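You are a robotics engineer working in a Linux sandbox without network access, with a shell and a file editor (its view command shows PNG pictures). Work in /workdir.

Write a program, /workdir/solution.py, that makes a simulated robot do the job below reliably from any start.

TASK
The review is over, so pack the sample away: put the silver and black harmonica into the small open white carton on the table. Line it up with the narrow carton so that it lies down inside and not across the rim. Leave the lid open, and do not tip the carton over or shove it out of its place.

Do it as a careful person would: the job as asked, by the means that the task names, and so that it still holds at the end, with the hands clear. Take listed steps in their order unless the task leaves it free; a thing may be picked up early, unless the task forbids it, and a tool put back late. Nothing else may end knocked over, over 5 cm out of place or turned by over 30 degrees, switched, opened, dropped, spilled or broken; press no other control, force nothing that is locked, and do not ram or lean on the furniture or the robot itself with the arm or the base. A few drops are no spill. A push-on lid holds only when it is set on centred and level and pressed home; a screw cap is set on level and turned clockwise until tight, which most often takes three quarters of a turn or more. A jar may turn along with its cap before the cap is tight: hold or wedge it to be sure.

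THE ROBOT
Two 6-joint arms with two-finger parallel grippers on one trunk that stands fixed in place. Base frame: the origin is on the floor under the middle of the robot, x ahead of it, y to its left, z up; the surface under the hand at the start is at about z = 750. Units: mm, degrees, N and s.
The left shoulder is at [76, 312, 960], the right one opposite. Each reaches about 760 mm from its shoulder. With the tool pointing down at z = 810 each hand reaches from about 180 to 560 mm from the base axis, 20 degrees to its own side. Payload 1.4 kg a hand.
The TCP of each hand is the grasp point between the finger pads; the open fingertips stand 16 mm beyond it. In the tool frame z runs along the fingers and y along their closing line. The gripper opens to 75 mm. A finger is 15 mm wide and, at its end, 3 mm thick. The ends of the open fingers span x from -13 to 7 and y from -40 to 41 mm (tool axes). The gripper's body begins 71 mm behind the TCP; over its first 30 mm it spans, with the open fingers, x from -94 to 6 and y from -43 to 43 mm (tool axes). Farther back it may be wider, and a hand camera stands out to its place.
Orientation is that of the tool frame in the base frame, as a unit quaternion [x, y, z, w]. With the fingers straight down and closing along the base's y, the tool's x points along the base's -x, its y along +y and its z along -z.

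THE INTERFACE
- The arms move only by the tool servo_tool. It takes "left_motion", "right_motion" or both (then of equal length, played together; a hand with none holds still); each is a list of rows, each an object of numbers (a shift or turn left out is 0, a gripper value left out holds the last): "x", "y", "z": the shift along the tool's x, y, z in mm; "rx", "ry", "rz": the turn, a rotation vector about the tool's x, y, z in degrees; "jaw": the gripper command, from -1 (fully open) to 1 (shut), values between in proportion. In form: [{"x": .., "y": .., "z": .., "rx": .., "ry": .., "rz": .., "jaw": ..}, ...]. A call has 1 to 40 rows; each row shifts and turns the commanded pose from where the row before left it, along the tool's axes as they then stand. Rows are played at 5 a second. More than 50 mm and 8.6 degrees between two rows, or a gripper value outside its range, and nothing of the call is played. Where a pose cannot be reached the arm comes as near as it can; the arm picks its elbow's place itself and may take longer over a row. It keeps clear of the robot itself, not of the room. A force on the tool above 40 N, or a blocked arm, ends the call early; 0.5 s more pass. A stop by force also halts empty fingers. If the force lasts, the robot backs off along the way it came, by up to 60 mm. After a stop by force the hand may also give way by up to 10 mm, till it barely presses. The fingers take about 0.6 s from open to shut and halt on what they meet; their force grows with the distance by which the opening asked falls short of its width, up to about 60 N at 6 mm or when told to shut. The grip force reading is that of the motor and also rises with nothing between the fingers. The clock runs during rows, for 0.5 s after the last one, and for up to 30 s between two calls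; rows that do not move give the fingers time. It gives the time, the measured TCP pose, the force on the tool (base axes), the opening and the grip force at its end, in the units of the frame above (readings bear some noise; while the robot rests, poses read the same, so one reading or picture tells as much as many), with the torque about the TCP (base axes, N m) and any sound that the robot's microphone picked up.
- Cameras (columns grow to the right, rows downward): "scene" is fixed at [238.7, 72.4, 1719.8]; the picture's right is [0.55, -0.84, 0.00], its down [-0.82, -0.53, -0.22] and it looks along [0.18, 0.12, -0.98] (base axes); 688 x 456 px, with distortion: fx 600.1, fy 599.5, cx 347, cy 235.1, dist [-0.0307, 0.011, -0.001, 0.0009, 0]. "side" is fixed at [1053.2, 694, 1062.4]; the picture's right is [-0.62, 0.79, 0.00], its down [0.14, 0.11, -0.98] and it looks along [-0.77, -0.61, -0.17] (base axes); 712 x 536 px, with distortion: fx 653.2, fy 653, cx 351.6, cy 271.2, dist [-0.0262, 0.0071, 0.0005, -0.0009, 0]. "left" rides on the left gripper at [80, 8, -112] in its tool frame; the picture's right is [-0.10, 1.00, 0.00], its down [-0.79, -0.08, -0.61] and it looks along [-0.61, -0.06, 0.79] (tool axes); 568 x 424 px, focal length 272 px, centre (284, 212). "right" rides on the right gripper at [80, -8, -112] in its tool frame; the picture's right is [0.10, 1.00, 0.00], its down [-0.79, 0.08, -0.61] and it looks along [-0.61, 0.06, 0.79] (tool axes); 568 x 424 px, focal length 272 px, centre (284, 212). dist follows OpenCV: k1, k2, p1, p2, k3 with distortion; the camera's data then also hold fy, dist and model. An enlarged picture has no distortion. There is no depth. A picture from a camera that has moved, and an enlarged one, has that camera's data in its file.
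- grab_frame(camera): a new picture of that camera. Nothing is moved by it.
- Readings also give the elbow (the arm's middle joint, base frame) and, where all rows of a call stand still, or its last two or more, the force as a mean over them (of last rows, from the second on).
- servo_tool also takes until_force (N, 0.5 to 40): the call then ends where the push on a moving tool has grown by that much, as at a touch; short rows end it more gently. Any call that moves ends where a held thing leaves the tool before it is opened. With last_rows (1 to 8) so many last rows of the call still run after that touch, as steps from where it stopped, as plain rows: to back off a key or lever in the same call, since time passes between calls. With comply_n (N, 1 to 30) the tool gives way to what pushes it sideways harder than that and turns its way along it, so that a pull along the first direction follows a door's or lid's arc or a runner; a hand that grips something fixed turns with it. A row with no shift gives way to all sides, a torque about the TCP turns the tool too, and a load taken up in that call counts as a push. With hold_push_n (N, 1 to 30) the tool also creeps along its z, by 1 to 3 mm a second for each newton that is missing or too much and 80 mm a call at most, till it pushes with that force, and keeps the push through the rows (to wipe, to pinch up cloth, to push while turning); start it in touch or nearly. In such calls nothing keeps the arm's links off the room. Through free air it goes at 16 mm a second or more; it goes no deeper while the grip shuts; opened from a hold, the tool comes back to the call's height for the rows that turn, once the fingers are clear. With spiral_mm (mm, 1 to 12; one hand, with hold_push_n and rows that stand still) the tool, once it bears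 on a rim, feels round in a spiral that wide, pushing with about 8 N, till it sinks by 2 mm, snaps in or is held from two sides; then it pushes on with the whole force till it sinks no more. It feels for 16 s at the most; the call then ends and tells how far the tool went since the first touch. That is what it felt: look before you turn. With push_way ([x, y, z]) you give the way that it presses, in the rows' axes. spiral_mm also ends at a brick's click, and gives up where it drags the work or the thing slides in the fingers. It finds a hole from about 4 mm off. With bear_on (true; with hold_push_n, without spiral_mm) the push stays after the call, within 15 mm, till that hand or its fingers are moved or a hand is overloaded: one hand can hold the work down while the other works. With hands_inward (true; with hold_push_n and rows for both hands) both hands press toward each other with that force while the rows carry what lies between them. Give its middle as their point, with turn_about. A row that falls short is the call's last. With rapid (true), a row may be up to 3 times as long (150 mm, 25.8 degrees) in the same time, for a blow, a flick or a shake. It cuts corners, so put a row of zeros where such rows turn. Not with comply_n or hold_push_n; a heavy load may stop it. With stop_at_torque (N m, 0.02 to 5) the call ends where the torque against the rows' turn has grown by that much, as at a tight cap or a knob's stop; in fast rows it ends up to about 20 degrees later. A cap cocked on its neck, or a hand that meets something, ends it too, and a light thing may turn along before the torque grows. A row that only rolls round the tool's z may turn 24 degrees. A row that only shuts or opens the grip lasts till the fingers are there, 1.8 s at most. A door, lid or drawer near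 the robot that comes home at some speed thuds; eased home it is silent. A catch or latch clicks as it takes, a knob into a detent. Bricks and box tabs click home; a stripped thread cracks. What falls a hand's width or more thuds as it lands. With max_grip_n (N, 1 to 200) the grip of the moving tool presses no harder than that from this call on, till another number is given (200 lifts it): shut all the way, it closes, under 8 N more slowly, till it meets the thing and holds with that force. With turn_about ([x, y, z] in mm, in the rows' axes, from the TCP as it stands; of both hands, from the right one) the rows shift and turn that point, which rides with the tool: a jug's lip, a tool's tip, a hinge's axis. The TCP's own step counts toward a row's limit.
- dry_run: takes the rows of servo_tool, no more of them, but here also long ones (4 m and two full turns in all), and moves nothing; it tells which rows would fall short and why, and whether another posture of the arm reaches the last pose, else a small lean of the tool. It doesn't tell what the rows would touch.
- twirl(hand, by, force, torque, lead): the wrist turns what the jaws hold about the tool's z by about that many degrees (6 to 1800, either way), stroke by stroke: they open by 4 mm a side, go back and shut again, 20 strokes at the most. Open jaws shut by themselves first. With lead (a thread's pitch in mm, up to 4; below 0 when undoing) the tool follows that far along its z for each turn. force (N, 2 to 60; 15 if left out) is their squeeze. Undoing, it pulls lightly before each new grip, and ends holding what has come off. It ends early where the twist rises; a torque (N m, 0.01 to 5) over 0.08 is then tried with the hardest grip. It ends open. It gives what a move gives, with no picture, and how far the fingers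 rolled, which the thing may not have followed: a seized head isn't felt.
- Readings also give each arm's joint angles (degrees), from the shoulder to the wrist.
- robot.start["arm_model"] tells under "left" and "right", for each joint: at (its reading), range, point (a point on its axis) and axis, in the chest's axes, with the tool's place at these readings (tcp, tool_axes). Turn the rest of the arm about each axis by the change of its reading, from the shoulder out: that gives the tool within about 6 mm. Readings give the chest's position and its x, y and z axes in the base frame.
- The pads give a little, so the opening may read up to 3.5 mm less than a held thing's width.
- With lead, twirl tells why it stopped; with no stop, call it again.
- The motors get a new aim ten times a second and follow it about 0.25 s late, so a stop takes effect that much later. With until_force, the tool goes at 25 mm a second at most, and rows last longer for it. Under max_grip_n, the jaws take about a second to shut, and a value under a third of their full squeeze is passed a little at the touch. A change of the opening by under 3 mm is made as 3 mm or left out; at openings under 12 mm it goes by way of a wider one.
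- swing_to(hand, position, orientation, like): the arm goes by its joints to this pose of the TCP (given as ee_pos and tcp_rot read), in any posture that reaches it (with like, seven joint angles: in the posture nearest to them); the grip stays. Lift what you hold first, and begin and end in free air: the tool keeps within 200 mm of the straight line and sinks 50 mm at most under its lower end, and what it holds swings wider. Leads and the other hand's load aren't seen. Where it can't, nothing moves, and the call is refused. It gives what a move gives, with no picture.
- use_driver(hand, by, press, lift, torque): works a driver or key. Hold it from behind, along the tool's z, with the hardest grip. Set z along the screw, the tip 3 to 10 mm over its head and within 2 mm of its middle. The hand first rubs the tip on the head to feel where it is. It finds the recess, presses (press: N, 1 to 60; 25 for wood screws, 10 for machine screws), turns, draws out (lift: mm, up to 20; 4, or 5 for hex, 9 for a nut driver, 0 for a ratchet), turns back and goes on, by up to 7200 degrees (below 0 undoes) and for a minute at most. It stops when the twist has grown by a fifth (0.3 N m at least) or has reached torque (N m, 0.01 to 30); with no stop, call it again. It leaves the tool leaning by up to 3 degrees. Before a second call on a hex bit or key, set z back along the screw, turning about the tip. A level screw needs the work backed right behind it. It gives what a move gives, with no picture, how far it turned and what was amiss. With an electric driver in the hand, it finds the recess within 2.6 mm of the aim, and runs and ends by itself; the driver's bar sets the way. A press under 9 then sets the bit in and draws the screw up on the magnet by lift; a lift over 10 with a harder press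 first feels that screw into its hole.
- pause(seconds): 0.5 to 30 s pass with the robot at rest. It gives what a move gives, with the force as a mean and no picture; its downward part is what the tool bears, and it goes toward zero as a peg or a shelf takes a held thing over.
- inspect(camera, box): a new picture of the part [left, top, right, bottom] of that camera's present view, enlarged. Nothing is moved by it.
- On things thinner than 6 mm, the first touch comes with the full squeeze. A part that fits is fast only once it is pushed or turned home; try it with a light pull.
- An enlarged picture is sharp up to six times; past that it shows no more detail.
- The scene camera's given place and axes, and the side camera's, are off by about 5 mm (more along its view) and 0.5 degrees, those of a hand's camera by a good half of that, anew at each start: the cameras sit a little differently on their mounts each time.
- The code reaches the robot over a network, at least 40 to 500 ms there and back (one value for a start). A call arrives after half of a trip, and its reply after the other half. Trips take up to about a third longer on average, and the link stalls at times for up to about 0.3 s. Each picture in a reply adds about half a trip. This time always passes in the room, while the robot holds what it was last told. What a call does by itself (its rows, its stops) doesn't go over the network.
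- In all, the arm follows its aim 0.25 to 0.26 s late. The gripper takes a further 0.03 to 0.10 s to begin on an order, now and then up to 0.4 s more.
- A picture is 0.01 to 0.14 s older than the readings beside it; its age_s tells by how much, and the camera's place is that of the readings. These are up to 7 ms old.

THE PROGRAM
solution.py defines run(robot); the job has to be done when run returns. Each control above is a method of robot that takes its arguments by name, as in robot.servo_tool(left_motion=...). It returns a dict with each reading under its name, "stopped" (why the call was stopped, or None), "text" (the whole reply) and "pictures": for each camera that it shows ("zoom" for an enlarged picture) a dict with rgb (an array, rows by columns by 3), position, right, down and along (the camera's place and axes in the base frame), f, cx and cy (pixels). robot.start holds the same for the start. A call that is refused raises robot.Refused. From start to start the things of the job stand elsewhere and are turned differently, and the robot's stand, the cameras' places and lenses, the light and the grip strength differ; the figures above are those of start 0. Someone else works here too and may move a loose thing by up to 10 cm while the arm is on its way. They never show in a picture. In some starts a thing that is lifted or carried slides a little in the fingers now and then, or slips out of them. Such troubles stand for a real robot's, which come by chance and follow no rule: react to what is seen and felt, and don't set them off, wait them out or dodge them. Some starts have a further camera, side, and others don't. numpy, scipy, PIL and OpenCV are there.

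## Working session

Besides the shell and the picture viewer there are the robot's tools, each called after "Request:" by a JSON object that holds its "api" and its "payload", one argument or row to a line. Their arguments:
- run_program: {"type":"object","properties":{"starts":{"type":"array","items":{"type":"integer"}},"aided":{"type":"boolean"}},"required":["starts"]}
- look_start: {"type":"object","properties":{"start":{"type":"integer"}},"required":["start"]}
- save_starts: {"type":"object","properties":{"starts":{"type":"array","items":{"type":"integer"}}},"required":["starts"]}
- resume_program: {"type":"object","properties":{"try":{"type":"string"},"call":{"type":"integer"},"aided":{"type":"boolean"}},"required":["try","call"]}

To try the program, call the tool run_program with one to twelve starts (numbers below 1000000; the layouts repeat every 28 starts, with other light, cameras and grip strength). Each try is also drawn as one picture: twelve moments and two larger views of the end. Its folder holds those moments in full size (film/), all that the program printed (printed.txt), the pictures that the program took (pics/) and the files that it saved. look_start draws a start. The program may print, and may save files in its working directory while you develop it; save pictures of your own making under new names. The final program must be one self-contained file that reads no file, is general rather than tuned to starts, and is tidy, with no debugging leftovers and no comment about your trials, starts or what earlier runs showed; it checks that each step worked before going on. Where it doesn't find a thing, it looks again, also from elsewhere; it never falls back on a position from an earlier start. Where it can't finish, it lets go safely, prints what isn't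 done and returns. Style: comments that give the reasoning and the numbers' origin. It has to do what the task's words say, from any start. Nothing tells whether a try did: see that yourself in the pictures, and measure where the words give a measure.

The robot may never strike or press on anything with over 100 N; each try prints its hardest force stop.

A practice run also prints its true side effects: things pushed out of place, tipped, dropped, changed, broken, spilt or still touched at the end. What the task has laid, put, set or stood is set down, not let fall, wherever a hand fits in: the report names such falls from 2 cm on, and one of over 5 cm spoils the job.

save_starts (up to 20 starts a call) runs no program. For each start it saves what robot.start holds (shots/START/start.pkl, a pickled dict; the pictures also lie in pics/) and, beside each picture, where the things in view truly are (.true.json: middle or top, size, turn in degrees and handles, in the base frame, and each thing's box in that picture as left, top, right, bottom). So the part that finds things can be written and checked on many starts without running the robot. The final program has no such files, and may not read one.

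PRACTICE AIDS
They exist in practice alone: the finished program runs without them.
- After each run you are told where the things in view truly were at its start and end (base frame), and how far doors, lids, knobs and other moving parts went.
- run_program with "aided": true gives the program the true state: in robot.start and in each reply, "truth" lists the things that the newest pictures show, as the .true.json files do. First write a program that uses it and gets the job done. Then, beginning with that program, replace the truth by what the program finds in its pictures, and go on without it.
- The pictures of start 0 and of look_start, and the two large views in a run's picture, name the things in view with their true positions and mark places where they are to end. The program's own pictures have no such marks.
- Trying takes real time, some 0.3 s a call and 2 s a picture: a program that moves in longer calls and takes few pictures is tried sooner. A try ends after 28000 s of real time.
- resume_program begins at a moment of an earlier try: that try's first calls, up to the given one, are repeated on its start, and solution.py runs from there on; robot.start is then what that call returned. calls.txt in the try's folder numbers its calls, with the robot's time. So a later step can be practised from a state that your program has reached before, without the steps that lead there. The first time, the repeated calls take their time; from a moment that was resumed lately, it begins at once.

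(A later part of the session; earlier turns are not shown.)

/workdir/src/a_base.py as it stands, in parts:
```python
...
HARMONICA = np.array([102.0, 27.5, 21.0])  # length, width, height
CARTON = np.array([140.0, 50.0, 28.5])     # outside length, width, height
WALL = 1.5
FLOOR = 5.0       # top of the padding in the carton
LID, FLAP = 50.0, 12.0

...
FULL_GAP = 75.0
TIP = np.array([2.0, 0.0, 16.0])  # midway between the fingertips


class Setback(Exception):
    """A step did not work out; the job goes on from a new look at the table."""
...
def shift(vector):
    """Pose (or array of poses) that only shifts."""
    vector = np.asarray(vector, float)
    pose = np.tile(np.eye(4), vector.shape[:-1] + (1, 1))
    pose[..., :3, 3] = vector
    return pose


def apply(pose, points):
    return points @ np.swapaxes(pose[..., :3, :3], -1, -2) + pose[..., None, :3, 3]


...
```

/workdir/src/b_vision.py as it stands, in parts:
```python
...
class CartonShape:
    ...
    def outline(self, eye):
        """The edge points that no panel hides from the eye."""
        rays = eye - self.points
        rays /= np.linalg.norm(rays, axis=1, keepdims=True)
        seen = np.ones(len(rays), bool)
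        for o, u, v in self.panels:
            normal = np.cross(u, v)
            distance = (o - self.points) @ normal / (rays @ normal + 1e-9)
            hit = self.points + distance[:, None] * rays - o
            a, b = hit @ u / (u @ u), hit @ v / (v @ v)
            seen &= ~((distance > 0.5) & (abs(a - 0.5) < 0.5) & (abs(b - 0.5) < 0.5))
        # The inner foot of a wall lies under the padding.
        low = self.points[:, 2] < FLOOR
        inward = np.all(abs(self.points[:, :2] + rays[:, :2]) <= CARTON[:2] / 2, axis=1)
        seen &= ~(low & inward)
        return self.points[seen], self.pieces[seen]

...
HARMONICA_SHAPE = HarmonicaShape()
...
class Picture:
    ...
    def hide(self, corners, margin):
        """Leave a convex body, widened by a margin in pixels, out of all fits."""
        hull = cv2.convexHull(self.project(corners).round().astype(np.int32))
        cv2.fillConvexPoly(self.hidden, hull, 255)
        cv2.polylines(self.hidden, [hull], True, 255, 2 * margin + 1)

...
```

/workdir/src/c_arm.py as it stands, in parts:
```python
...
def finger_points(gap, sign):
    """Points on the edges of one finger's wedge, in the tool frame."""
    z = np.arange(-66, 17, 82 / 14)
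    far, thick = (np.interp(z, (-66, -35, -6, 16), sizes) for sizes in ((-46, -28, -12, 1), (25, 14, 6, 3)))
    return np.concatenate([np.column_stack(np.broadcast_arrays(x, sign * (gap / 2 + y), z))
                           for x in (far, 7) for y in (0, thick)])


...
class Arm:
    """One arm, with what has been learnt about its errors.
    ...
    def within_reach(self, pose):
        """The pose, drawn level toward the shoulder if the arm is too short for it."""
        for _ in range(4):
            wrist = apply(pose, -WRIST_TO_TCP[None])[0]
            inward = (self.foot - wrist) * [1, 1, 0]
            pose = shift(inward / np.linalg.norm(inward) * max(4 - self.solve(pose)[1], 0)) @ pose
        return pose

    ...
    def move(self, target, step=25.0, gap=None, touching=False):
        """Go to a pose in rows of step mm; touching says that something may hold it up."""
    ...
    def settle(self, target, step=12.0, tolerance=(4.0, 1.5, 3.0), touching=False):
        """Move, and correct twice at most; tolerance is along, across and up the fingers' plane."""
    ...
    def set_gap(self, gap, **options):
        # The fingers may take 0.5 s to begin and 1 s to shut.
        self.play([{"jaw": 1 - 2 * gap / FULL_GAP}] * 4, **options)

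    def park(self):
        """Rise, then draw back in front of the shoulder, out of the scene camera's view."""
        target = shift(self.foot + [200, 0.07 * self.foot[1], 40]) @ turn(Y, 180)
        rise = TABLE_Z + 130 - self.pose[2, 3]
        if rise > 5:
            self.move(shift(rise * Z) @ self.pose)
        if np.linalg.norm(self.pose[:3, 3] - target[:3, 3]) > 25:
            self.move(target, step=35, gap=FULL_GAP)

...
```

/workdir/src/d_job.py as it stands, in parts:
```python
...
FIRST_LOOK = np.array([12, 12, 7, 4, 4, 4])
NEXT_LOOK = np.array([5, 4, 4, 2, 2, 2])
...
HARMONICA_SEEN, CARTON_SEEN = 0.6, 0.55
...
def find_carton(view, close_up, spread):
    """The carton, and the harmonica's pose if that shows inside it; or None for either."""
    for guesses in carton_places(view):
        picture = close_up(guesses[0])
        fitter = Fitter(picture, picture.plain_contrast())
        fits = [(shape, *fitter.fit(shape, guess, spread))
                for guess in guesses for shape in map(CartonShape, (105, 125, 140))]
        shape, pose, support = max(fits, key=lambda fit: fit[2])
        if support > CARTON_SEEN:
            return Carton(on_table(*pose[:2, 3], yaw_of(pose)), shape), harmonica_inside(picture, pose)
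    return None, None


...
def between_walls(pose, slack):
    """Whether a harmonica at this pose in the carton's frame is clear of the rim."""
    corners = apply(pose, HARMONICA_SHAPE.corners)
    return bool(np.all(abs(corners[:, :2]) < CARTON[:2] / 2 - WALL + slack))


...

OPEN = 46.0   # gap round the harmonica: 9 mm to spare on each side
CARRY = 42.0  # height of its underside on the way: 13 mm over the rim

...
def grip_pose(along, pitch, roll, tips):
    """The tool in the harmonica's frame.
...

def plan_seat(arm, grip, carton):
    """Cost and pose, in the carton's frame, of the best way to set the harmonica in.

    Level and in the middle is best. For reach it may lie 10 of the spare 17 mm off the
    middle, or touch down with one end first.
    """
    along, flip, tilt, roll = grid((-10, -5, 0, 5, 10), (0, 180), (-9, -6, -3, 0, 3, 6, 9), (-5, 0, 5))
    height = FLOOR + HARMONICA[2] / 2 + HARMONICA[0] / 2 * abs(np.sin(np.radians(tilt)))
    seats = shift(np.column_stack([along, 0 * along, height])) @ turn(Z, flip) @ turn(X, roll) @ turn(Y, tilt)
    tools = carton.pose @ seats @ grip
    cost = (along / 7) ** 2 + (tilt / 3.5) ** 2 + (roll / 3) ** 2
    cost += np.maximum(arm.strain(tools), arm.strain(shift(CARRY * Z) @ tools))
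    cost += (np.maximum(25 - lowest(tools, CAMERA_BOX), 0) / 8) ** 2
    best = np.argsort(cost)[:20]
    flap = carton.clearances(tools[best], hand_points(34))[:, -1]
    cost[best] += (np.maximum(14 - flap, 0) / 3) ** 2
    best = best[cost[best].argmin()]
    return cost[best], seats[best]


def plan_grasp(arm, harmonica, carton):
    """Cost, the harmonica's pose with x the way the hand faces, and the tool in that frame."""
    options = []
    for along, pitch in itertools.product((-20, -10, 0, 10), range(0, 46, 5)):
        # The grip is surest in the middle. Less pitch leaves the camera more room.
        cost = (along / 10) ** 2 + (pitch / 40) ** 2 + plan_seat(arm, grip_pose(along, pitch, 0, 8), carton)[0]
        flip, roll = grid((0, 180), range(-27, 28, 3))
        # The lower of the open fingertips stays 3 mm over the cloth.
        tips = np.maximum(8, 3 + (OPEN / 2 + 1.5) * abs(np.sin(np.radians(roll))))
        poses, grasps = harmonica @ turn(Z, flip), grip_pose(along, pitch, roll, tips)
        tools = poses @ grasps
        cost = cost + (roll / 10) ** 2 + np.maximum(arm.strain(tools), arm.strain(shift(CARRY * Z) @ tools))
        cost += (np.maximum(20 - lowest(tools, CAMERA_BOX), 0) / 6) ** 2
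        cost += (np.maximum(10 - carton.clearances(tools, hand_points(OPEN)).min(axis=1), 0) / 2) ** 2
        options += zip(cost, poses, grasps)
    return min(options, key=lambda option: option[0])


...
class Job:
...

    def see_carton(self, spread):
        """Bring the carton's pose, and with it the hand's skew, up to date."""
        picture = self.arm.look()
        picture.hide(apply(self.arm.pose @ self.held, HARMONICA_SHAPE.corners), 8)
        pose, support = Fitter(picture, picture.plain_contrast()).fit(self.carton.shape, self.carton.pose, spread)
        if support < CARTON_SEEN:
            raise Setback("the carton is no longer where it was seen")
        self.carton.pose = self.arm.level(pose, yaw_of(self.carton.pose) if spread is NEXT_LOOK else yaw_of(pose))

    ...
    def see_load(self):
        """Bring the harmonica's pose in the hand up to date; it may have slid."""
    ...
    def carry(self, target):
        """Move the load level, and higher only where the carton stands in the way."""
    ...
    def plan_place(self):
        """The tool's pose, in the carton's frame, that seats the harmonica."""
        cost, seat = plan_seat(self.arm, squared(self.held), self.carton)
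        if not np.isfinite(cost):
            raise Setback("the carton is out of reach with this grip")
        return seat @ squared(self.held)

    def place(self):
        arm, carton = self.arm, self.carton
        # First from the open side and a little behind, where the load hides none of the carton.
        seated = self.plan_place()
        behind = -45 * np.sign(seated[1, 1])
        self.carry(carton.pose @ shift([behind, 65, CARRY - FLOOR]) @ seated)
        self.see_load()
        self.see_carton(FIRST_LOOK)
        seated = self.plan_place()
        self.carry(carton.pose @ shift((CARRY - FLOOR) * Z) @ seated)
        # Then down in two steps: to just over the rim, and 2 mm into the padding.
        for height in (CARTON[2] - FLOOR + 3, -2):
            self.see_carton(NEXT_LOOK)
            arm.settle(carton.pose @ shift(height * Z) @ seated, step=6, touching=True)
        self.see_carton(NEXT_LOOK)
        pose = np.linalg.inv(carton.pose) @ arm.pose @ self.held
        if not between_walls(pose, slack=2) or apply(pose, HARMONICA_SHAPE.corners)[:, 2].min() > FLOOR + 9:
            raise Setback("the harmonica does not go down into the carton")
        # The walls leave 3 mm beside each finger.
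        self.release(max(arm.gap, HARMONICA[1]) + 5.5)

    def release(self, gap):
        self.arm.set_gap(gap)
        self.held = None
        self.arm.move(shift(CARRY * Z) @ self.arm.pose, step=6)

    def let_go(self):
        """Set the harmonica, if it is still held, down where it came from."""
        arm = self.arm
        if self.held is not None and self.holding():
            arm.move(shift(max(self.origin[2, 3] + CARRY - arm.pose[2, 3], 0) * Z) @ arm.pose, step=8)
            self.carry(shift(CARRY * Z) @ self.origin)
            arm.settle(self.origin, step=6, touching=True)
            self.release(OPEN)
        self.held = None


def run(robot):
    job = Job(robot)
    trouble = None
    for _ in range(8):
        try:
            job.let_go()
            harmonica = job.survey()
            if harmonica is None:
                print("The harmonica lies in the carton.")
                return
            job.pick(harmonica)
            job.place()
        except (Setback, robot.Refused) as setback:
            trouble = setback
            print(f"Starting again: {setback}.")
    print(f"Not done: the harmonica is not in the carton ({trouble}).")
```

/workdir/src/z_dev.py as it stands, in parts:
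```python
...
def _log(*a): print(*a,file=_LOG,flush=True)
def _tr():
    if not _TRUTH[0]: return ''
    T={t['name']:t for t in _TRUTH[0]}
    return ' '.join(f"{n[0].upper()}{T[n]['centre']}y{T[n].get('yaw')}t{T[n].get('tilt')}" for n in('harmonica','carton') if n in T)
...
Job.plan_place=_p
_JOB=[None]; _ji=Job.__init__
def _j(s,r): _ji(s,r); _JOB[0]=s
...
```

Request:
{"api": "run_program", "payload": {
  "starts": [0],
  "aided": true
}}

```text
start 0: the program ran to its end; ended at 300 s after 165 calls; force stops 0; side effects: carton was pushed out of place; carton is still touched; picture: runs/006_start0/film.png
truly, at the start (base frame, mm): harmonica middle [600.0, 130.0, 761.0], turned -90.0 degrees; carton middle [550.0, -53.0, 765.0], turned -26.0 degrees; video light middle [171.0, 779.0, 879.0], turned -90.0 degrees; small carton lid middle [530.0, -93.0, 797.0], turned to 140.0 degrees (shut 0.0, open 150.0); scale power button middle [494.0, -304.0, 768.0], slid to -0.0 (shut 0.0, open 2.0); tare button middle [494.0, -396.0, 768.0], slid to -0.0 (shut 0.0, open 2.0); digital scale middle [550.0, -350.0, 760.0], turned -90.0 degrees; pocket clip middle [673.0, -98.0, 752.0], turned -94.0 degrees; zip bag middle [680.0, -103.0, 754.0], its own corners [[665.0, -69.0, 752.0], [657.0, -131.0, 754.0], [697.0, -135.0, 755.0], [703.0, -73.0, 755.0]], 100% lying open
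truly, at the end (base frame, mm): harmonica middle [268.0, 320.0, 976.0], turned 5.0 degrees; carton middle [255.0, 320.0, 988.0], turned 7.0 degrees; small carton lid middle [278.0, 276.0, 1012.0], turned to 140.5 degrees (shut 0.0, open 150.0); scale power button middle [494.0, -304.0, 768.0], slid to -0.0 (shut 0.0, open 2.0); tare button middle [494.0, -396.0, 768.0], slid to -0.0 (shut 0.0, open 2.0); calliper slider middle [483.0, -494.0, 757.0], slid to 12.0 (shut 0.0, open 145.0); video light middle [171.0, 779.0, 879.0], turned -90.0 degrees; digital scale middle [550.0, -350.0, 760.0], turned -90.0 degrees; digital calliper middle [474.0, -551.0, 754.0], turned -90.0 degrees
truly, parts that move: small carton lid turns from 0 (shut) to 150 (open) degrees: 140 at the start, 140 to 140.5 on the way, 140.5 at the end; scale power button slides from 0 (shut) to 2 (open) mm: -0 at the start, -0 to -0 on the way, -0 at the end; tare button slides from 0 (shut) to 2 (open) mm: -0 at the start, -0 to -0 on the way, -0 at the end; calliper slider slides from 0 (shut) to 145 (open) mm: 12 at the start, 12 to 12 on the way, 12 at the end; torch button slides from 0 (shut) to 2 (open) mm: -0 at the start, -0 to -0 on the way, -0 at the end
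Starting again: neither arm reaches both the harmonica and the carton.
Starting again: the harmonica is not to be seen.
Starting again: neither arm reaches both the harmonica and the carton.
Starting again: neither arm reaches both the harmonica and the carton.
Starting again: neither arm reaches both the harmonica and the carton.
Starting again: neither arm reaches both the harmonica and the carton.
Starting again: the harmonica is not to be seen.
Not done: the harmonica is not in the carton (the harmonica is not to be seen).
```

```bash
cd /workdir; head -48 runs/006_start0/log.txt | cut -c1-260; cat runs/006_start0/printed.txt | head
```

```text
[1] t2 park left to [260.  321.1 999.9] short 0 miss [-0.3 -1.7  2. ] rot [ 0.5 -0.3  0.3] gap 74.9 F [-0.2, 0.4, -1.7] skew [0. 0. 0.] cam None
[2] t4 park right to [ 260.  -320.9  999.9] short 0 miss [-0.5 -3.3  1.7] rot [ 0.6 -0.5 -0. ] gap 74.9 F [3.1, 0.8, 2.3] skew [0. 0. 0.] cam None
[4] fit0 find_carton 105 sup 0.59 at [559.6 -59.8 751. ] yaw 155.5 d [ -5.6 -34.8   0.   -0.2   0.1  -0.5] H[600.0, 130.0, 761.0]y-90.0t0 C[550.0, -53.0, 765.0]y-26.0t0
[4] fit1 find_carton 125 sup 0.36 at [548.  -85.6 750.7] yaw 154.3 d [-5.5 -6.4 -0.3 -0.2 -0.2 -1.7] H[600.0, 130.0, 761.0]y-90.0t0 C[550.0, -53.0, 765.0]y-26.0t0
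[4] fit2 find_carton 140 sup 0.44 at [543.4 -92.3 751.5] yaw 153.1 d [-4.   1.5  0.5  0.9 -0.1 -2.9] H[600.0, 130.0, 761.0]y-90.0t0 C[550.0, -53.0, 765.0]y-26.0t0
[4] fit3 find_carton 105 sup 0.70 at [559.9 -58.5 751.1] yaw -27.2 d [ 5.4  0.1  0.1 -1.2 -0.4 -3.2] H[600.0, 130.0, 761.0]y-90.0t0 C[550.0, -53.0, 765.0]y-26.0t0
[4] fit4 find_carton 125 sup 0.74 at [560.  -58.5 750.9] yaw -26.7 d [ 5.4  0.1 -0.1 -0.8 -0.3 -2.7] H[600.0, 130.0, 761.0]y-90.0t0 C[550.0, -53.0, 765.0]y-26.0t0
[4] fit5 find_carton 140 sup 0.83 at [560.  -57.1 750.4] yaw -26.8 d [ 4.9  1.4 -0.6 -0.7  0.4 -2.8] H[600.0, 130.0, 761.0]y-90.0t0 C[550.0, -53.0, 765.0]y-26.0t0
[4] fit6 harmonica_inside H sup 0.49 at [573.7 -54.6 765.8] yaw -28.3 d [11.   8.2  0.  -0.3  0.  -1.5] H[600.0, 130.0, 761.0]y-90.0t0 C[550.0, -53.0, 765.0]y-26.0t0
[5] fit7 find_harmonica H sup 0.98 at [613.4 124.8 761.4] yaw 89.5 d [-0.2  1.6 -0.1 -0.1 -0.  -0.5] H[600.0, 130.0, 761.0]y-90.0t0 C[550.0, -53.0, 765.0]y-26.0t0
plan left cost 2.5 yaw -91 tips [ 0.   0.  -2.4] pitch 35 roll 12
plan right cost 14.4 yaw 89 tips [-10.    0.    3.6] pitch 45 roll -27
[6] t14 pick left to [595.6 184.1 845.1] short 0 miss [-0.8  1.9 -1.5] rot [-0.1  0.2 -0.2] gap 46.1 F [-9.2, 0.4, -0.2] skew [0. 0. 0.] cam None
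[7] fit8 see_harmonica H sup 0.97 at [605.8 119.7 757.1] yaw -95.1 d [ 5.2 -7.5 -4.4  2.2  1.  -4.6] H[600.0, 130.0, 761.0]y-90.0t0 C[550.0, -53.0, 765.0]y-26.0t0
[8] t17 settle left to [603.5 127.4 794.6] short 0 miss [-0.8 -0.6  0.4] rot [-0.1 -0.1 -0.3] gap 46.1 F [-6.3, 2.1, 1.5] skew [0. 0. 0.] cam [3.9 1.2 3.5]
[9] fit9 see_harmonica H sup 0.98 at [606.9 118.8 760.4] yaw -95.3 d [ 0.7  1.3  3.3  0.   0.  -0.3] H[600.0, 130.0, 761.0]y-90.0t0 C[550.0, -53.0, 765.0]y-26.0t0
[10] t20 settle left to [604.6 126.6 772. ] short 0 miss [ 1.8 -0.8  2.7] rot [-0.2 -0.   0.3] gap 46.1 F [-2.0, 0.4, 1.2] skew [0. 0. 0.] cam [3.9 1.2 3.5]
[11] t21 settle left to [604.6 126.6 772. ] short 0 miss [ 1.3 -0.3 -0.1] rot [-0.3 -0.2  0.3] gap 45.8 F [6.0, -0.6, 2.7] skew [0. 0. 0.] cam [3.9 1.2 3.5]
[12] fit10 see_harmonica H sup 0.72 at [605.6 120.2 761.1] yaw -95.2 d [-1.3 -1.4  0.7  0.4  0.4  0.1] H[600.0, 130.0, 761.0]y-90.0t0 C[550.0, -53.0, 765.0]y-26.0t0
[14] t25 pick left to [604.  127.1 812.7] short 0 miss [-0.6 -0.2 -2.4] rot [ 0.4  0.2 -0.1] gap 27.6 F [0.4, 0.2, -3.2] skew [0. 0. 0.] cam [3.9 1.2 3.5]
[15] fit11 see_load H sup 0.65 at [605.2 121.  800.5] yaw -94.9 d [-0.4  0.3  1.   2.9  3.3 -0.2] H[599.0, 130.0, 801.0]y-90.0t7 C[550.0, -53.0, 765.0]y-26.0t0
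seat [ 0.   0.  18.2] rot [0. 3. 0.] tips [ 2.2  0.  -4. ] pitch 40 cock [ 0.   0.4 -0.  -2.   0.  -0.4]
[16] t30 carry left to [543.7  24.  816. ] short 0 miss [-4.2  3.  -3.8] rot [-0.3  1.2  0.3] gap 27.6 F [5.3, -2.7, -2.1] skew [0. 0. 0.] cam [3.9 1.2 3.5]
[17] fit12 see_load H sup 0.56 at [544.5  24.5 802. ] yaw -26.9 d [-0.2 -0.5 -0.2  1.1 -0.8  0.3] H[541.0, 29.0, 801.0]y-22.0t5 C[550.0, -53.0, 765.0]y-26.0t0
[18] fit13 see_carton 140 sup 0.94 at [550.4 -58.2 747.4] yaw -30.8 d [-8.  -5.3 -3.6  4.4 -1.1 -4. ] H[541.0, 29.0, 801.0]y-22.0t5 C[550.0, -53.0, 765.0]y-26.0t0
seat [ 0.   0.  18.2] rot [0. 3. 0.] tips [ 2.4  0.  -3.8] pitch 39 cock [-0.  -0.1  0.  -0.9  0.  -0.1]
[19] t34 carry left to [542.2 -59.  817.3] short 0 miss [-2.7  0.1 -4.9] rot [ 0.   0.6 -0.1] gap 27.6 F [-4.2, 3.4, 1.9] skew [-3.3  3.1 -0. ] cam [3.9 1.2 3.5]
[20] fit14 see_carton 140 sup 0.90 at [553.  -61.  753.3] yaw -31.5 d [ 4.7  3.8  1.3 -0.3  0.8 -0.7] H[542.0, -56.0, 800.0]y-26.0t1 C[550.0, -53.0, 765.0]y-26.0t0
[21] t36 settle left to [549.  -58.1 808.4] short 0 miss [-0.2  0.5 -2.9] rot [0.1 0.5 0. ] gap 27.6 F [-7.1, 3.9, -0.1] skew [-3.5  2.2  0.6] cam [3.9 1.2 3.5]
[22] fit15 see_carton 140 sup 0.91 at [555.6 -58.8 752.6] yaw -30.8 d [ 0.4  2.9 -0.9  0.1  0.2  0.1] H[549.0, -57.0, 793.0]y-27.0t2 C[550.0, -53.0, 765.0]y-26.0t0
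[23] t38 settle left to [550.8 -56.  778.9] short 0 miss [-1.9  1.4 -2.3] rot [0.1 0.4 0.1] gap 27.6 F [-1.7, 1.0, -0.2] skew [-3.7  2.2  0.5] cam [3.9 1.2 3.5]
[24] fit16 see_carton 140 sup 0.79 at [556.2 -59.2 753.6] yaw -30.6 d [ 0.6  0.   1.   0.6 -0.9  0.2] H[550.0, -54.0, 765.0]y-27.0t2 C[550.0, -53.0, 765.0]y-26.0t0
[26] t43 release left to [550.1 -54.8 818.9] short 0 miss [-1.5  2.2 -3.3] rot [0.  0.7 0.1] gap 29.3 F [-0.4, 1.2, -3.3] skew [-3.7  3.2  0.3] cam [3.9 1.2 3.5]
[27] t45 park left to [548.6 -52.6 881. ] short 0 miss [-0.4  0.5 -1.4] rot [ 0.  -0.2 -0. ] gap 29.3 F [1.8, -1.8, -2.6] skew [-3.7  3.2  0.3] cam [3.9 1.2 3.5]
[28] t49 park left to [260.  321.1 999.9] short 0 miss [0.5 0.3 0.8] rot [ 0.3 -0.3 -0. ] gap 29.5 F [2.3, -0.8, -0.1] skew [-3.7  3.2  0.3] cam [3.9 1.2 3.5]
[30] fit17 find_carton 105 sup 0.62 at [ 551.4 -312.5  750.9] yaw -0.3 d [-23.8  -6.4  -0.1  -0.4  -0.2  -6.4] H[272.0, 320.0, 982.0]y7.0t32 C[259.0, 319.0, 992.0]y8.0t32
[30] fit18 find_carton 125 sup 0.66 at [ 555.3 -319.4  751. ] yaw -0.5 d [-20.6 -13.7   0.    0.   -0.1  -6.5] H[272.0, 320.0, 982.0]y7.0t32 C[259.0, 319.0, 992.0]y8.0t32
[30] fit19 find_carton 140 sup 0.66 at [ 555.3 -312.9  750.9] yaw -0.6 d [-19.9  -7.2  -0.1  -0.6  -0.1  -6.6] H[272.0, 320.0, 982.0]y7.0t32 C[259.0, 319.0, 992.0]y8.0t32
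[30] fit20 find_carton 105 sup 0.53 at [ 558.5 -313.3  750.8] yaw 179.5 d [ 16.8 -28.   -0.2   0.6   0.1  -6.5] H[272.0, 320.0, 982.0]y7.0t32 C[259.0, 319.0, 992.0]y8.0t32
[30] fit21 find_carton 125 sup 0.65 at [ 551.4 -318.6  750.8] yaw 178.5 d [ 24.4 -23.5  -0.2   0.1   0.2  -7.5] H[272.0, 320.0, 982.0]y7.0t32 C[259.0, 319.0, 992.0]y8.0t32
[30] fit22 find_carton 140 sup 0.45 at [ 553.6 -327.6  750.8] yaw -170.7 d [ 23.1 -14.3  -0.2   0.1   0.2   3.3] H[272.0, 320.0, 982.0]y7.0t32 C[259.0, 319.0, 992.0]y8.0t32
[30] fit23 harmonica_inside H sup 0.51 at [ 575.2 -313.9  766.5] yaw -0.3 d [19.9 -0.9  0.1 -0.   0.2  0.4] H[272.0, 320.0, 982.0]y7.0t32 C[259.0, 319.0, 992.0]y8.0t32
[31] fit24 find_harmonica H sup 0.18 at [272.9 -63.  761.5] yaw 84.6 d [ 14.5 -12.9  -0.    0.   -0.   -5.4] H[272.0, 320.0, 982.0]y7.0t32 C[259.0, 319.0, 992.0]y8.0t32
[32] fit25 find_harmonica H sup 0.38 at [ 493.3 -363.5  761.5] yaw 90.4 d [ 5.1 -2.7 -0.  -0.   0.  12.4] H[272.0, 320.0, 982.0]y7.0t32 C[259.0, 319.0, 992.0]y8.0t32
[33] fit26 find_harmonica H sup 0.21 at [ 579.2 -297.9  761.5] yaw -0.1 d [-3.3  4.6 -0.   0.  -0.  -0.1] H[272.0, 320.0, 982.0]y7.0t32 C[259.0, 319.0, 992.0]y8.0t32
[34] fit27 find_harmonica H sup 0.22 at [ 464.7 -269.8  761.5] yaw 89.6 d [-4.8 -5.8  0.   0.   0.   5.6] H[272.0, 320.0, 982.0]y7.0t32 C[259.0, 319.0, 992.0]y8.0t32
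[36] fit28 find_harmonica H sup 0.47 at [625.7 438.  761.9] yaw 4.1 d [ -1.4 -27.4   0.4  -0.   -0.   -1.9] H[272.0, 320.0, 982.0]y7.0t32 C[259.0, 319.0, 992.0]y8.0t32
[37] fit29 find_harmonica H sup 0.18 at [274.7 -24.  762.1] yaw 135.2 d [ 3.5 12.1  0.6 -0.   0.1 -2.8] H[272.0, 320.0, 982.0]y7.0t32 C[259.0, 319.0, 992.0]y8.0t32
Starting again: neither arm reaches both the harmonica and the carton.
Starting again: the harmonica is not to be seen.
Starting again: neither arm reaches both the harmonica and the carton.
Starting again: neither arm reaches both the harmonica and the carton.
Starting again: neither arm reaches both the harmonica and the carton.
Starting again: neither arm reaches both the harmonica and the carton.
Starting again: the harmonica is not to be seen.
Not done: the harmonica is not in the carton (the harmonica is not to be seen).
```

View /workdir/runs/006_start0/film.png

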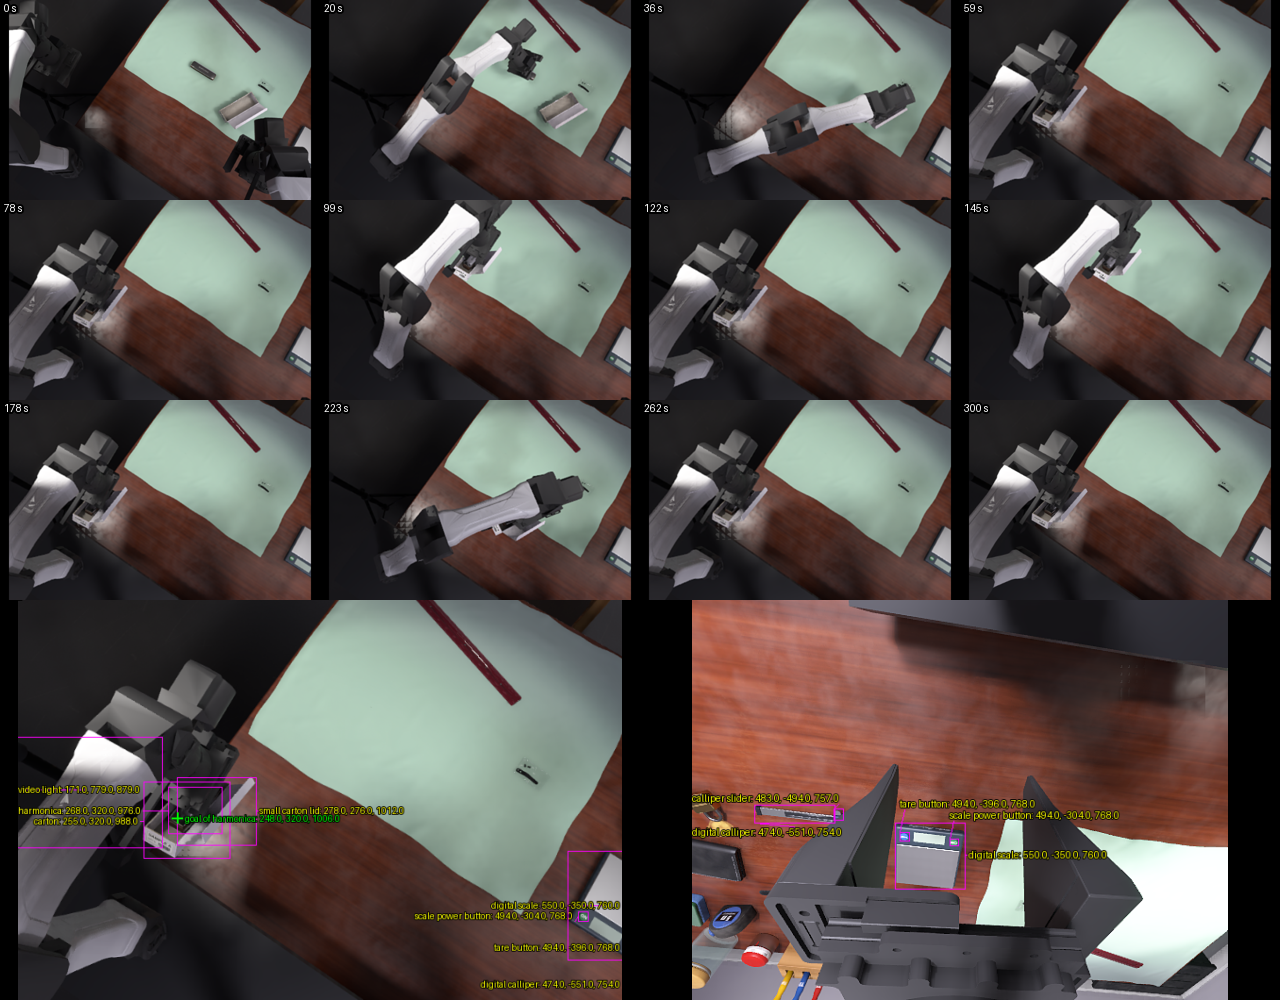

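```bash
cd /workdir; sed -n 20,28p runs/006_start0/calls.txt | cut -c1-220
cat > solution.py <<'E'
import numpy as np
from scipy.spatial.transform import Rotation as Ro
def run(robot):
    def act(rows,**k): return robot.servo_tool(left_motion=rows,**k)
    def gap(g,**k): return act([{"jaw":1-2*g/75}]*4,**k)
    def tr():
        T={t['name']:t for t in robot.grab_frame(camera='left')['truth']}
        return [(T[n]['centre'],T[n]['tilt']) for n in('harmonica','carton') if n in T]
    def show(tag,r,t=False): print(tag,'z',r['left_ee_pos'][2],'gap',r['left_finger_gap'],'f',r['left_grasp_force'],r['stopped'],tr() if t else '')
    r=act([{"x":0.0}]); R=Ro.from_quat(r['left_tcp_rot']).as_matrix(); show('start',r,True)
    for k in range(6):
        r=gap(40); show(f'{k} open',r,True)
        if k in (2,3):
            g=r['left_finger_gap']
            r=gap(g-2); show('  ask -2',r)
        r=gap(0,max_grip_n=20); show('  shut',r)
        if k in (2,3,4):
            r=gap((29.0,30.0,31.0)[k-2]); show(f'  ask {(29,30,31)[k-2]}',r); r=gap(0,max_grip_n=20)
        d=R.T@[0,0,(14 if k==0 else 3)]
        r=act([dict(x=d[0]/2,y=d[1]/2,z=d[2]/2)]*2+[{"x":0.0}]); show('  up',r,True)
E
```

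```text
20 33.9 s inspect
21 35.8 s servo_tool
22 36.0 s inspect
23 38.5 s servo_tool
24 38.7 s inspect
25 41.0 s servo_tool
26 43.4 s servo_tool
27 44.9 s servo_tool
28 48.7 s servo_tool
```

Request:
{"api": "resume_program", "payload": {
  "try": "006_start0",
  "call": 24,
  "aided": true
}}

```text
start 0: the program ran to its end; ended at 116 s after 40 calls; force stops 0; side effects: harmonica is still touched; picture: runs/007_start0/film.png
truly, at the start (base frame, mm): harmonica middle [600.0, 130.0, 761.0], turned -90.0 degrees; carton middle [550.0, -53.0, 765.0], turned -26.0 degrees; video light middle [171.0, 779.0, 879.0], turned -90.0 degrees; small carton lid middle [530.0, -93.0, 797.0], turned to 140.0 degrees (shut 0.0, open 150.0); scale power button middle [494.0, -304.0, 768.0], slid to -0.0 (shut 0.0, open 2.0); tare button middle [494.0, -396.0, 768.0], slid to -0.0 (shut 0.0, open 2.0); digital scale middle [550.0, -350.0, 760.0], turned -90.0 degrees; pocket clip middle [673.0, -98.0, 752.0], turned -94.0 degrees; zip bag middle [680.0, -103.0, 754.0], its own corners [[665.0, -69.0, 752.0], [657.0, -131.0, 754.0], [697.0, -135.0, 755.0], [703.0, -73.0, 755.0]], 100% lying open
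truly, at the end (base frame, mm): harmonica middle [545.0, -48.0, 764.0], turned -27.0 degrees; carton middle [551.0, -55.0, 765.0], turned -27.0 degrees; small carton lid middle [531.0, -95.0, 797.0], turned to 140.7 degrees (shut 0.0, open 150.0); pocket clip middle [676.0, -99.0, 752.0], turned -94.0 degrees; zip bag middle [684.0, -104.0, 754.0], its own corners [[668.0, -70.0, 752.0], [661.0, -132.0, 754.0], [701.0, -136.0, 755.0], [707.0, -74.0, 756.0]], 100% lying open; table cloth middle [722.0, 98.0, 750.0], its own corners [[448.0, 388.0, 751.0], [447.0, -218.0, 751.0], [992.0, -207.0, 751.0], [994.0, 407.0, 751.0]], 100% lying open; scale power button middle [494.0, -304.0, 768.0], slid to -0.0 (shut 0.0, open 2.0); digital scale middle [550.0, -350.0, 760.0], turned -90.0 degrees; tare button middle [494.0, -396.0, 768.0], slid to -0.0 (shut 0.0, open 2.0); steel parts dish middle [705.0, -350.0, 765.0], turned -90.0 degrees; ruler middle [845.0, 139.0, 752.0], turned -109.0 degrees; calliper slider middle [483.0, -494.0, 757.0], slid to 12.0 (shut 0.0, open 145.0); digital calliper middle [474.0, -551.0, 754.0], turned -90.0 degrees
truly, parts that move: small carton lid turns from 0 (shut) to 150 (open) degrees: 140 at the start, 140 to 140.7 on the way, 140.7 at the end; scale power button slides from 0 (shut) to 2 (open) mm: -0 at the start, -0 to -0 on the way, -0 at the end; tare button slides from 0 (shut) to 2 (open) mm: -0 at the start, -0 to -0 on the way, -0 at the end; calliper slider slides from 0 (shut) to 145 (open) mm: 12 at the start, 12 to 12 on the way, 12 at the end
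start z 776.6 gap 27.6 f 30.5 None [([550.0, -53.0, 765.0], 2), ([550.0, -53.0, 765.0], 0)]
0 open z 777.0 gap 29.5 f 0.1 None [([551.0, -54.0, 763.0], 0), ([551.0, -53.0, 765.0], 0)]
  shut z 777.3 gap 27.6 f 17.5 None 
  up z 777.8 gap 27.6 f 17.4 None [([551.0, -53.0, 763.0], 0), ([553.0, -55.0, 765.0], 0)]
1 open z 779.1 gap 30.5 f 0.1 None [([550.0, -52.0, 764.0], 0), ([552.0, -54.0, 766.0], 0)]
  shut z 779.2 gap 27.6 f 17.3 None 
  up z 779.7 gap 27.6 f 17.0 None [([549.0, -52.0, 763.0], 0), ([552.0, -54.0, 765.0], 0)]
2 open z 780.0 gap 31.2 f 0.0 None [([549.0, -51.0, 764.0], 0), ([552.0, -53.0, 765.0], 0)]
  ask -2 z 779.4 gap 28.1 f 0.3 None 
  shut z 779.5 gap 27.6 f 16.5 None 
  ask 29 z 779.7 gap 27.6 f 15.9 None 
  up z 779.9 gap 27.6 f 15.9 None [([548.0, -50.0, 763.0], 0), ([552.0, -53.0, 765.0], 0)]
3 open z 782.3 gap 31.7 f 0.0 None [([548.0, -49.0, 765.0], 0), ([552.0, -53.0, 767.0], 0)]
  ask -2 z 782.9 gap 28.8 f 0.1 None 
  shut z 782.9 gap 27.6 f 17.9 None 
  ask 30 z 783.6 gap 29.8 f 0.1 None 
  up z 783.6 gap 27.6 f 18.0 None [([547.0, -50.0, 763.0], 0), ([552.0, -53.0, 765.0], 0)]
4 open z 784.1 gap 33.1 f 0.0 None [([547.0, -49.0, 763.0], 0), ([553.0, -53.0, 765.0], 0)]
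  shut z 786.0 gap 27.4 f 15.9 None 
  ask 31 z 786.1 gap 31.4 f 0.2 None 
  up z 786.8 gap 27.4 f 17.1 None [([546.0, -48.0, 763.0], 0), ([553.0, -52.0, 765.0], 0)]
5 open z 787.3 gap 34.3 f 0.0 None [([546.0, -48.0, 764.0], 0), ([553.0, -52.0, 765.0], 0)]
  shut z 787.2 gap 27.4 f 17.1 None 
  up z 788.0 gap 27.4 f 16.8 None [([545.0, -48.0, 764.0], 0), ([551.0, -55.0, 765.0], 0)]
```

```bash
cd /workdir; python3 - <<'E'
def sub(f,*pairs):
    s=open(f).read()
    for a,b in pairs:
        assert s.count(a)==1,(f,a,s.count(a)); s=s.replace(a,b)
    open(f,'w').write(s)
sub('src/a_base.py',
("WALL = 1.5\nFLOOR = 5.0       # top of the padding in the carton\n","WALL = FLOOR = 2.0\n"),
("TIP = np.array([2.0, 0.0, 16.0])  # midway between the fingertips\n","TIP = np.array([7.0, 0.0, 16.0])  # midway between the fingertips' lower corners\nTIP_THICKNESS, TAPER = 3.0, 0.19  # mm, and mm more for each mm up the finger\n"))
sub('src/b_vision.py',("# The inner foot of a wall lies under the padding.","# The inner foot of a wall lies under the floor."))
sub('src/c_arm.py',("(25, 14, 6, 3)","(25, 14, 7.2, 3)"))
s=open('src/d_job.py').read()
a=s.index("    def place(self):"); b=s.index("    def let_go(self):")
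s=s[:a]+'''    def place(self):
        arm, carton = self.arm, self.carton
        # First from the open side and a little behind, where the load hides none of the carton.
        seated = self.plan_place()
        behind = -45 * np.sign(seated[1, 1])
        self.carry(carton.pose @ shift([behind, 65, CARRY - FLOOR]) @ seated)
        self.see_load()
        self.see_carton(FIRST_LOOK)
        seated = self.plan_place()
        self.carry(carton.pose @ shift((CARRY - FLOOR) * Z) @ seated)
        # Then down in two steps: to just over the rim, and as far as the fingers can still open.
        self.see_carton(NEXT_LOOK)
        arm.settle(carton.pose @ shift((CARTON[2] - FLOOR + 3) * Z) @ seated, step=6, touching=True)
        self.see_carton(NEXT_LOOK)
        seated = shift(max(rise_for_room(seated, self.release_gap() + 2), -1) * Z) @ seated
        for _ in range(3):
            arm.settle(carton.pose @ seated, step=6, tolerance=(4, 1.5, 2), touching=True)
            self.see_carton(NEXT_LOOK)
            tool = np.linalg.inv(carton.pose) @ arm.pose
            if between_walls(tool @ self.held, slack=1) and -2 < (tool - seated)[2, 3] < 4:
                return
        if not between_walls(tool @ self.held, slack=2) or (tool - seated)[2, 3] > 8:
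            raise Setback("the harmonica does not go down into the carton")

    def release_gap(self):
        # The jaws make no change under 3 mm.
        return max(self.arm.gap, HARMONICA[1]) + 3.3

    def release(self):
        """Let go inside the carton. Fingers that bear on both walls would lift it."""
        arm = self.arm
        for _ in range(3):
            gap, down, standing = self.release_gap(), arm.pose, self.carton.pose
            arm.set_gap(gap)
            if arm.gap > gap - 0.8:
                arm.move(shift(14 * Z) @ down, step=5)
                risen = (arm.pose - down)[2, 3]
                self.carton.pose = shift(risen / 2 * Z) @ standing  # half way, to favour neither answer
                self.see_carton(NEXT_LOOK, also_hide=down @ self.held)
                if (self.carton.pose - standing)[2, 3] < risen / 2:
                    self.held = None
                    return
                self.carton.pose = standing
                arm.settle(down, step=5, touching=True)
            # Higher up the fingers are thinner between the walls.
            arm.set_gap(0, max_grip_n=15)
            arm.settle(shift(4 * Z) @ arm.pose, tolerance=(4, 1.5, 2), touching=True)
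        raise Setback("the fingers have no room to open")

'''+s[b:]
open('src/d_job.py','w').write(s)
sub('src/d_job.py',
("            self.release(OPEN)\n","            arm.set_gap(OPEN)\n"),
("            job.place()\n","            job.place()\n            job.release()\n"),
("def see_carton(self, spread):","def see_carton(self, spread, also_hide=None):"),
("        picture.hide(apply(self.arm.pose @ self.held, HARMONICA_SHAPE.corners), 8)\n",
 "        picture.hide(apply(self.arm.pose @ self.held, HARMONICA_SHAPE.corners), 8)\n        if also_hide is not None:\n            picture.hide(apply(also_hide, HARMONICA_SHAPE.corners), 8)\n"),
("OPEN = 46.0   # gap round the harmonica: 9 mm to spare on each side\n","OPEN = 44.0   # gap round the harmonica: 8 mm to spare on each side\nTIPS = 8.0    # fingertips over its underside: a sure grip that goes little into the carton\n"),
("grip_pose(along, pitch, 0, 8)","grip_pose(along, pitch, 0, TIPS)"),
("# The lower of the open fingertips stays 3 mm over the cloth.","# The lower of the open fingertips stays over the cloth."),
("np.maximum(8, 3 + (OPEN / 2 + 1.5)","np.maximum(TIPS, 1.5 + (OPEN / 2 + 1.5)"),
("def plan_seat(",'''def rise_for_room(tool, gap):
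    """How much higher the tool, in the carton's frame, must be to open this wide between the walls."""
    thickness = (CARTON[1] - 2 * WALL - gap) / 2
    depth = (thickness - TIP_THICKNESS) / TAPER * -tool[2, 2]
    return CARTON[2] - depth - apply(tool, TIP[None])[0, 2]


def plan_seat('''),
("        if support > CARTON_SEEN:\n            return Carton","        if support > 0.7:\n            return Carton"),
("for _ in range(8):","for _ in range(4):"))
sub('src/c_arm.py',("            self.move(shift(rise * Z) @ self.pose)\n","            self.move(shift(rise * Z) @ self.pose, step=12)\n"))
s=open('src/z_dev.py').read()
s=s.replace("_JOB=[None];",'''_sg=Arm.set_gap
def _g(s,gap,**k):
    _sg(s,gap,**k); _log(f'[{_N[0]}] set_gap {gap:.1f} -> {s.gap} f {s.reply[s.name+"_grasp_force"]}')
    if _sys._getframe(1).f_code.co_name=='release' and gap>0:
        J=_JOB[0]; t=np.linalg.inv(J.carton.pose)@s.pose
        pred=40-0.38*(CARTON[2]-apply(t,TIP[None])[0,2])/-t[2,2]
        _log(f'RELEASE tips {apply(t,TIP[None])[0]} room {pred:.1f} harm {(t@J.held)[:3,3]} {_tr()}')
        if _PROBE:
            _sg(s,42); g=s.gap; _log(f'PROBE {g} pred {pred:.1f} diff {g-pred:.1f}'); _sg(s,min(gap,g-2))
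Arm.set_gap=_g
_JOB=[None];''',1)
open('src/z_dev.py','w').write(s)
E
cat > ed.py <<'E'
def sub(f,*pairs):
    s=open(f).read()
    for a,b in pairs:
        assert s.count(a)==1,(f,a,s.count(a)); s=s.replace(a,b)
    open(f,'w').write(s)
def cut(f,a,b,new):
    s=open(f).read(); i=s.index(a); j=s.index(b,i) if b else len(s)
    open(f,'w').write(s[:i]+new+s[j:])
E
cat > build.sh <<'E'
#!/bin/bash
cd /workdir; cat src/a_base.py src/b_vision.py src/c_arm.py src/d_job.py > solution.py
[ "$1" = dev ] && cat src/z_dev.py >> solution.py && echo "_PROBE=${2:-0}" >> solution.py
python3 -m py_compile solution.py && wc -l solution.py
E
./build.sh dev 1
```

```text
1103 solution.py
```

Request:
{"api": "run_program", "payload": {
  "starts": [0,1,11],
  "aided": true
}}

```text
start 0: the program ran to its end; ended at 194 s after 109 calls; force stops 0; side effects: none; picture: runs/008_start0/film.png
truly, at the start (base frame, mm): harmonica middle [600.0, 130.0, 761.0], turned -90.0 degrees; carton middle [550.0, -53.0, 765.0], turned -26.0 degrees; video light middle [171.0, 779.0, 879.0], turned -90.0 degrees; small carton lid middle [530.0, -93.0, 797.0], turned to 140.0 degrees (shut 0.0, open 150.0); scale power button middle [494.0, -304.0, 768.0], slid to -0.0 (shut 0.0, open 2.0); tare button middle [494.0, -396.0, 768.0], slid to -0.0 (shut 0.0, open 2.0); digital scale middle [550.0, -350.0, 760.0], turned -90.0 degrees; pocket clip middle [673.0, -98.0, 752.0], turned -94.0 degrees; zip bag middle [680.0, -103.0, 754.0], its own corners [[665.0, -69.0, 752.0], [657.0, -131.0, 754.0], [697.0, -135.0, 755.0], [703.0, -73.0, 755.0]], 100% lying open
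truly, at the end (base frame, mm): harmonica middle [552.0, -54.0, 763.0], turned -26.0 degrees; carton middle [550.0, -54.0, 765.0], turned -26.0 degrees; scale power button middle [494.0, -304.0, 768.0], slid to -0.0 (shut 0.0, open 2.0); tare button middle [494.0, -396.0, 768.0], slid to -0.0 (shut 0.0, open 2.0); calliper slider middle [483.0, -494.0, 757.0], slid to 12.0 (shut 0.0, open 145.0); video light middle [171.0, 779.0, 879.0], turned -90.0 degrees; digital scale middle [550.0, -350.0, 760.0], turned -90.0 degrees; digital calliper middle [474.0, -551.0, 754.0], turned -90.0 degrees; small carton lid middle [531.0, -94.0, 797.0], turned to 140.2 degrees (shut 0.0, open 150.0)
truly, parts that move: small carton lid turns from 0 (shut) to 150 (open) degrees: 140 at the start, 140 to 140.2 on the way, 140.2 at the end; scale power button slides from 0 (shut) to 2 (open) mm: -0 at the start, -0 to -0 on the way, -0 at the end; tare button slides from 0 (shut) to 2 (open) mm: -0 at the start, -0 to -0 on the way, -0 at the end; calliper slider slides from 0 (shut) to 145 (open) mm: 12 at the start, 12 to 12 on the way, 12 at the end; torch button slides from 0 (shut) to 2 (open) mm: -0 at the start, -0 to -0 on the way, -0 at the end
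Starting again: the harmonica is not to be seen.
Starting again: neither arm reaches both the harmonica and the carton.
Starting again: neither arm reaches both the harmonica and the carton.
Not done: the harmonica is not in the carton (neither arm reaches both the harmonica and the carton).

start 1: the program ran to its end; ended at 59 s after 35 calls; force stops 0; side effects: none; picture: runs/008_start1/film.png
truly, at the start (base frame, mm): harmonica middle [650.0, 130.0, 761.0], turned -90.0 degrees; carton middle [600.0, -53.0, 765.0], turned -26.0 degrees; video light middle [221.0, 779.0, 879.0], turned -90.0 degrees; small carton lid middle [580.0, -93.0, 797.0], turned to 140.0 degrees (shut 0.0, open 150.0); scale power button middle [544.0, -304.0, 768.0], slid to -0.0 (shut 0.0, open 2.0); tare button middle [544.0, -396.0, 768.0], slid to -0.0 (shut 0.0, open 2.0); digital scale middle [600.0, -350.0, 760.0], turned -90.0 degrees
truly, at the end (base frame, mm): harmonica middle [590.0, -51.0, 763.0], turned -28.0 degrees; carton middle [600.0, -56.0, 765.0], turned -25.0 degrees; scale power button middle [544.0, -304.0, 768.0], slid to -0.0 (shut 0.0, open 2.0); tare button middle [544.0, -396.0, 768.0], slid to -0.0 (shut 0.0, open 2.0); video light middle [221.0, 779.0, 879.0], turned -90.0 degrees; digital scale middle [600.0, -350.0, 760.0], turned -90.0 degrees; digital calliper middle [524.0, -551.0, 754.0], turned -90.0 degrees; small carton lid middle [580.0, -97.0, 797.0], turned to 140.2 degrees (shut 0.0, open 150.0)
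truly, parts that move: small carton lid turns from 0 (shut) to 150 (open) degrees: 140 at the start, 140 to 140.2 on the way, 140.2 at the end; scale power button slides from 0 (shut) to 2 (open) mm: -0 at the start, -0 to -0 on the way, -0 at the end; tare button slides from 0 (shut) to 2 (open) mm: -0 at the start, -0 to -0 on the way, -0 at the end; calliper slider slides from 0 (shut) to 145 (open) mm: 12 at the start, 12 to 12 on the way, 12 at the end
The harmonica lies in the carton.

start 11: the program ran to its end; ended at 242 s after 119 calls; force stops 0; side effects: none; picture: runs/008_start11/film.png
truly, at the start (base frame, mm): harmonica middle [600.0, 30.0, 761.0], turned -90.0 degrees; carton middle [550.0, -153.0, 765.0], turned -26.0 degrees; small carton lid middle [530.0, -193.0, 797.0], turned to 140.0 degrees (shut 0.0, open 150.0); scale power button middle [494.0, -404.0, 768.0], slid to -0.0 (shut 0.0, open 2.0)
truly, at the end (base frame, mm): harmonica middle [556.0, -153.0, 763.0], turned 156.0 degrees; carton middle [551.0, -153.0, 765.0], turned -25.0 degrees; video light middle [171.0, 679.0, 879.0], turned -90.0 degrees; scale power button middle [494.0, -404.0, 768.0], slid to -0.0 (shut 0.0, open 2.0); small carton lid middle [532.0, -194.0, 797.0], turned to 140.6 degrees (shut 0.0, open 150.0); tare button middle [494.0, -496.0, 768.0], slid to -0.0 (shut 0.0, open 2.0); digital scale middle [550.0, -450.0, 760.0], turned -90.0 degrees; calliper slider middle [483.0, -594.0, 757.0], slid to 12.0 (shut 0.0, open 145.0)
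truly, parts that move: small carton lid turns from 0 (shut) to 150 (open) degrees: 140 at the start, 140 to 140.6 on the way, 140.6 at the end; scale power button slides from 0 (shut) to 2 (open) mm: -0 at the start, -0 to -0 on the way, -0 at the end; tare button slides from 0 (shut) to 2 (open) mm: -0 at the start, -0 to -0 on the way, -0 at the end; calliper slider slides from 0 (shut) to 145 (open) mm: 12 at the start, 12 to 12 on the way, 12 at the end; turntable button slides from 0 (shut) to 2 (open) mm: -0 at the start, -0 to -0 on the way, -0 at the end
Starting again: the harmonica is not to be seen.
Starting again: the harmonica is not to be seen.
Starting again: the harmonica is not to be seen.
Not done: the harmonica is not in the carton (the harmonica is not to be seen).
```

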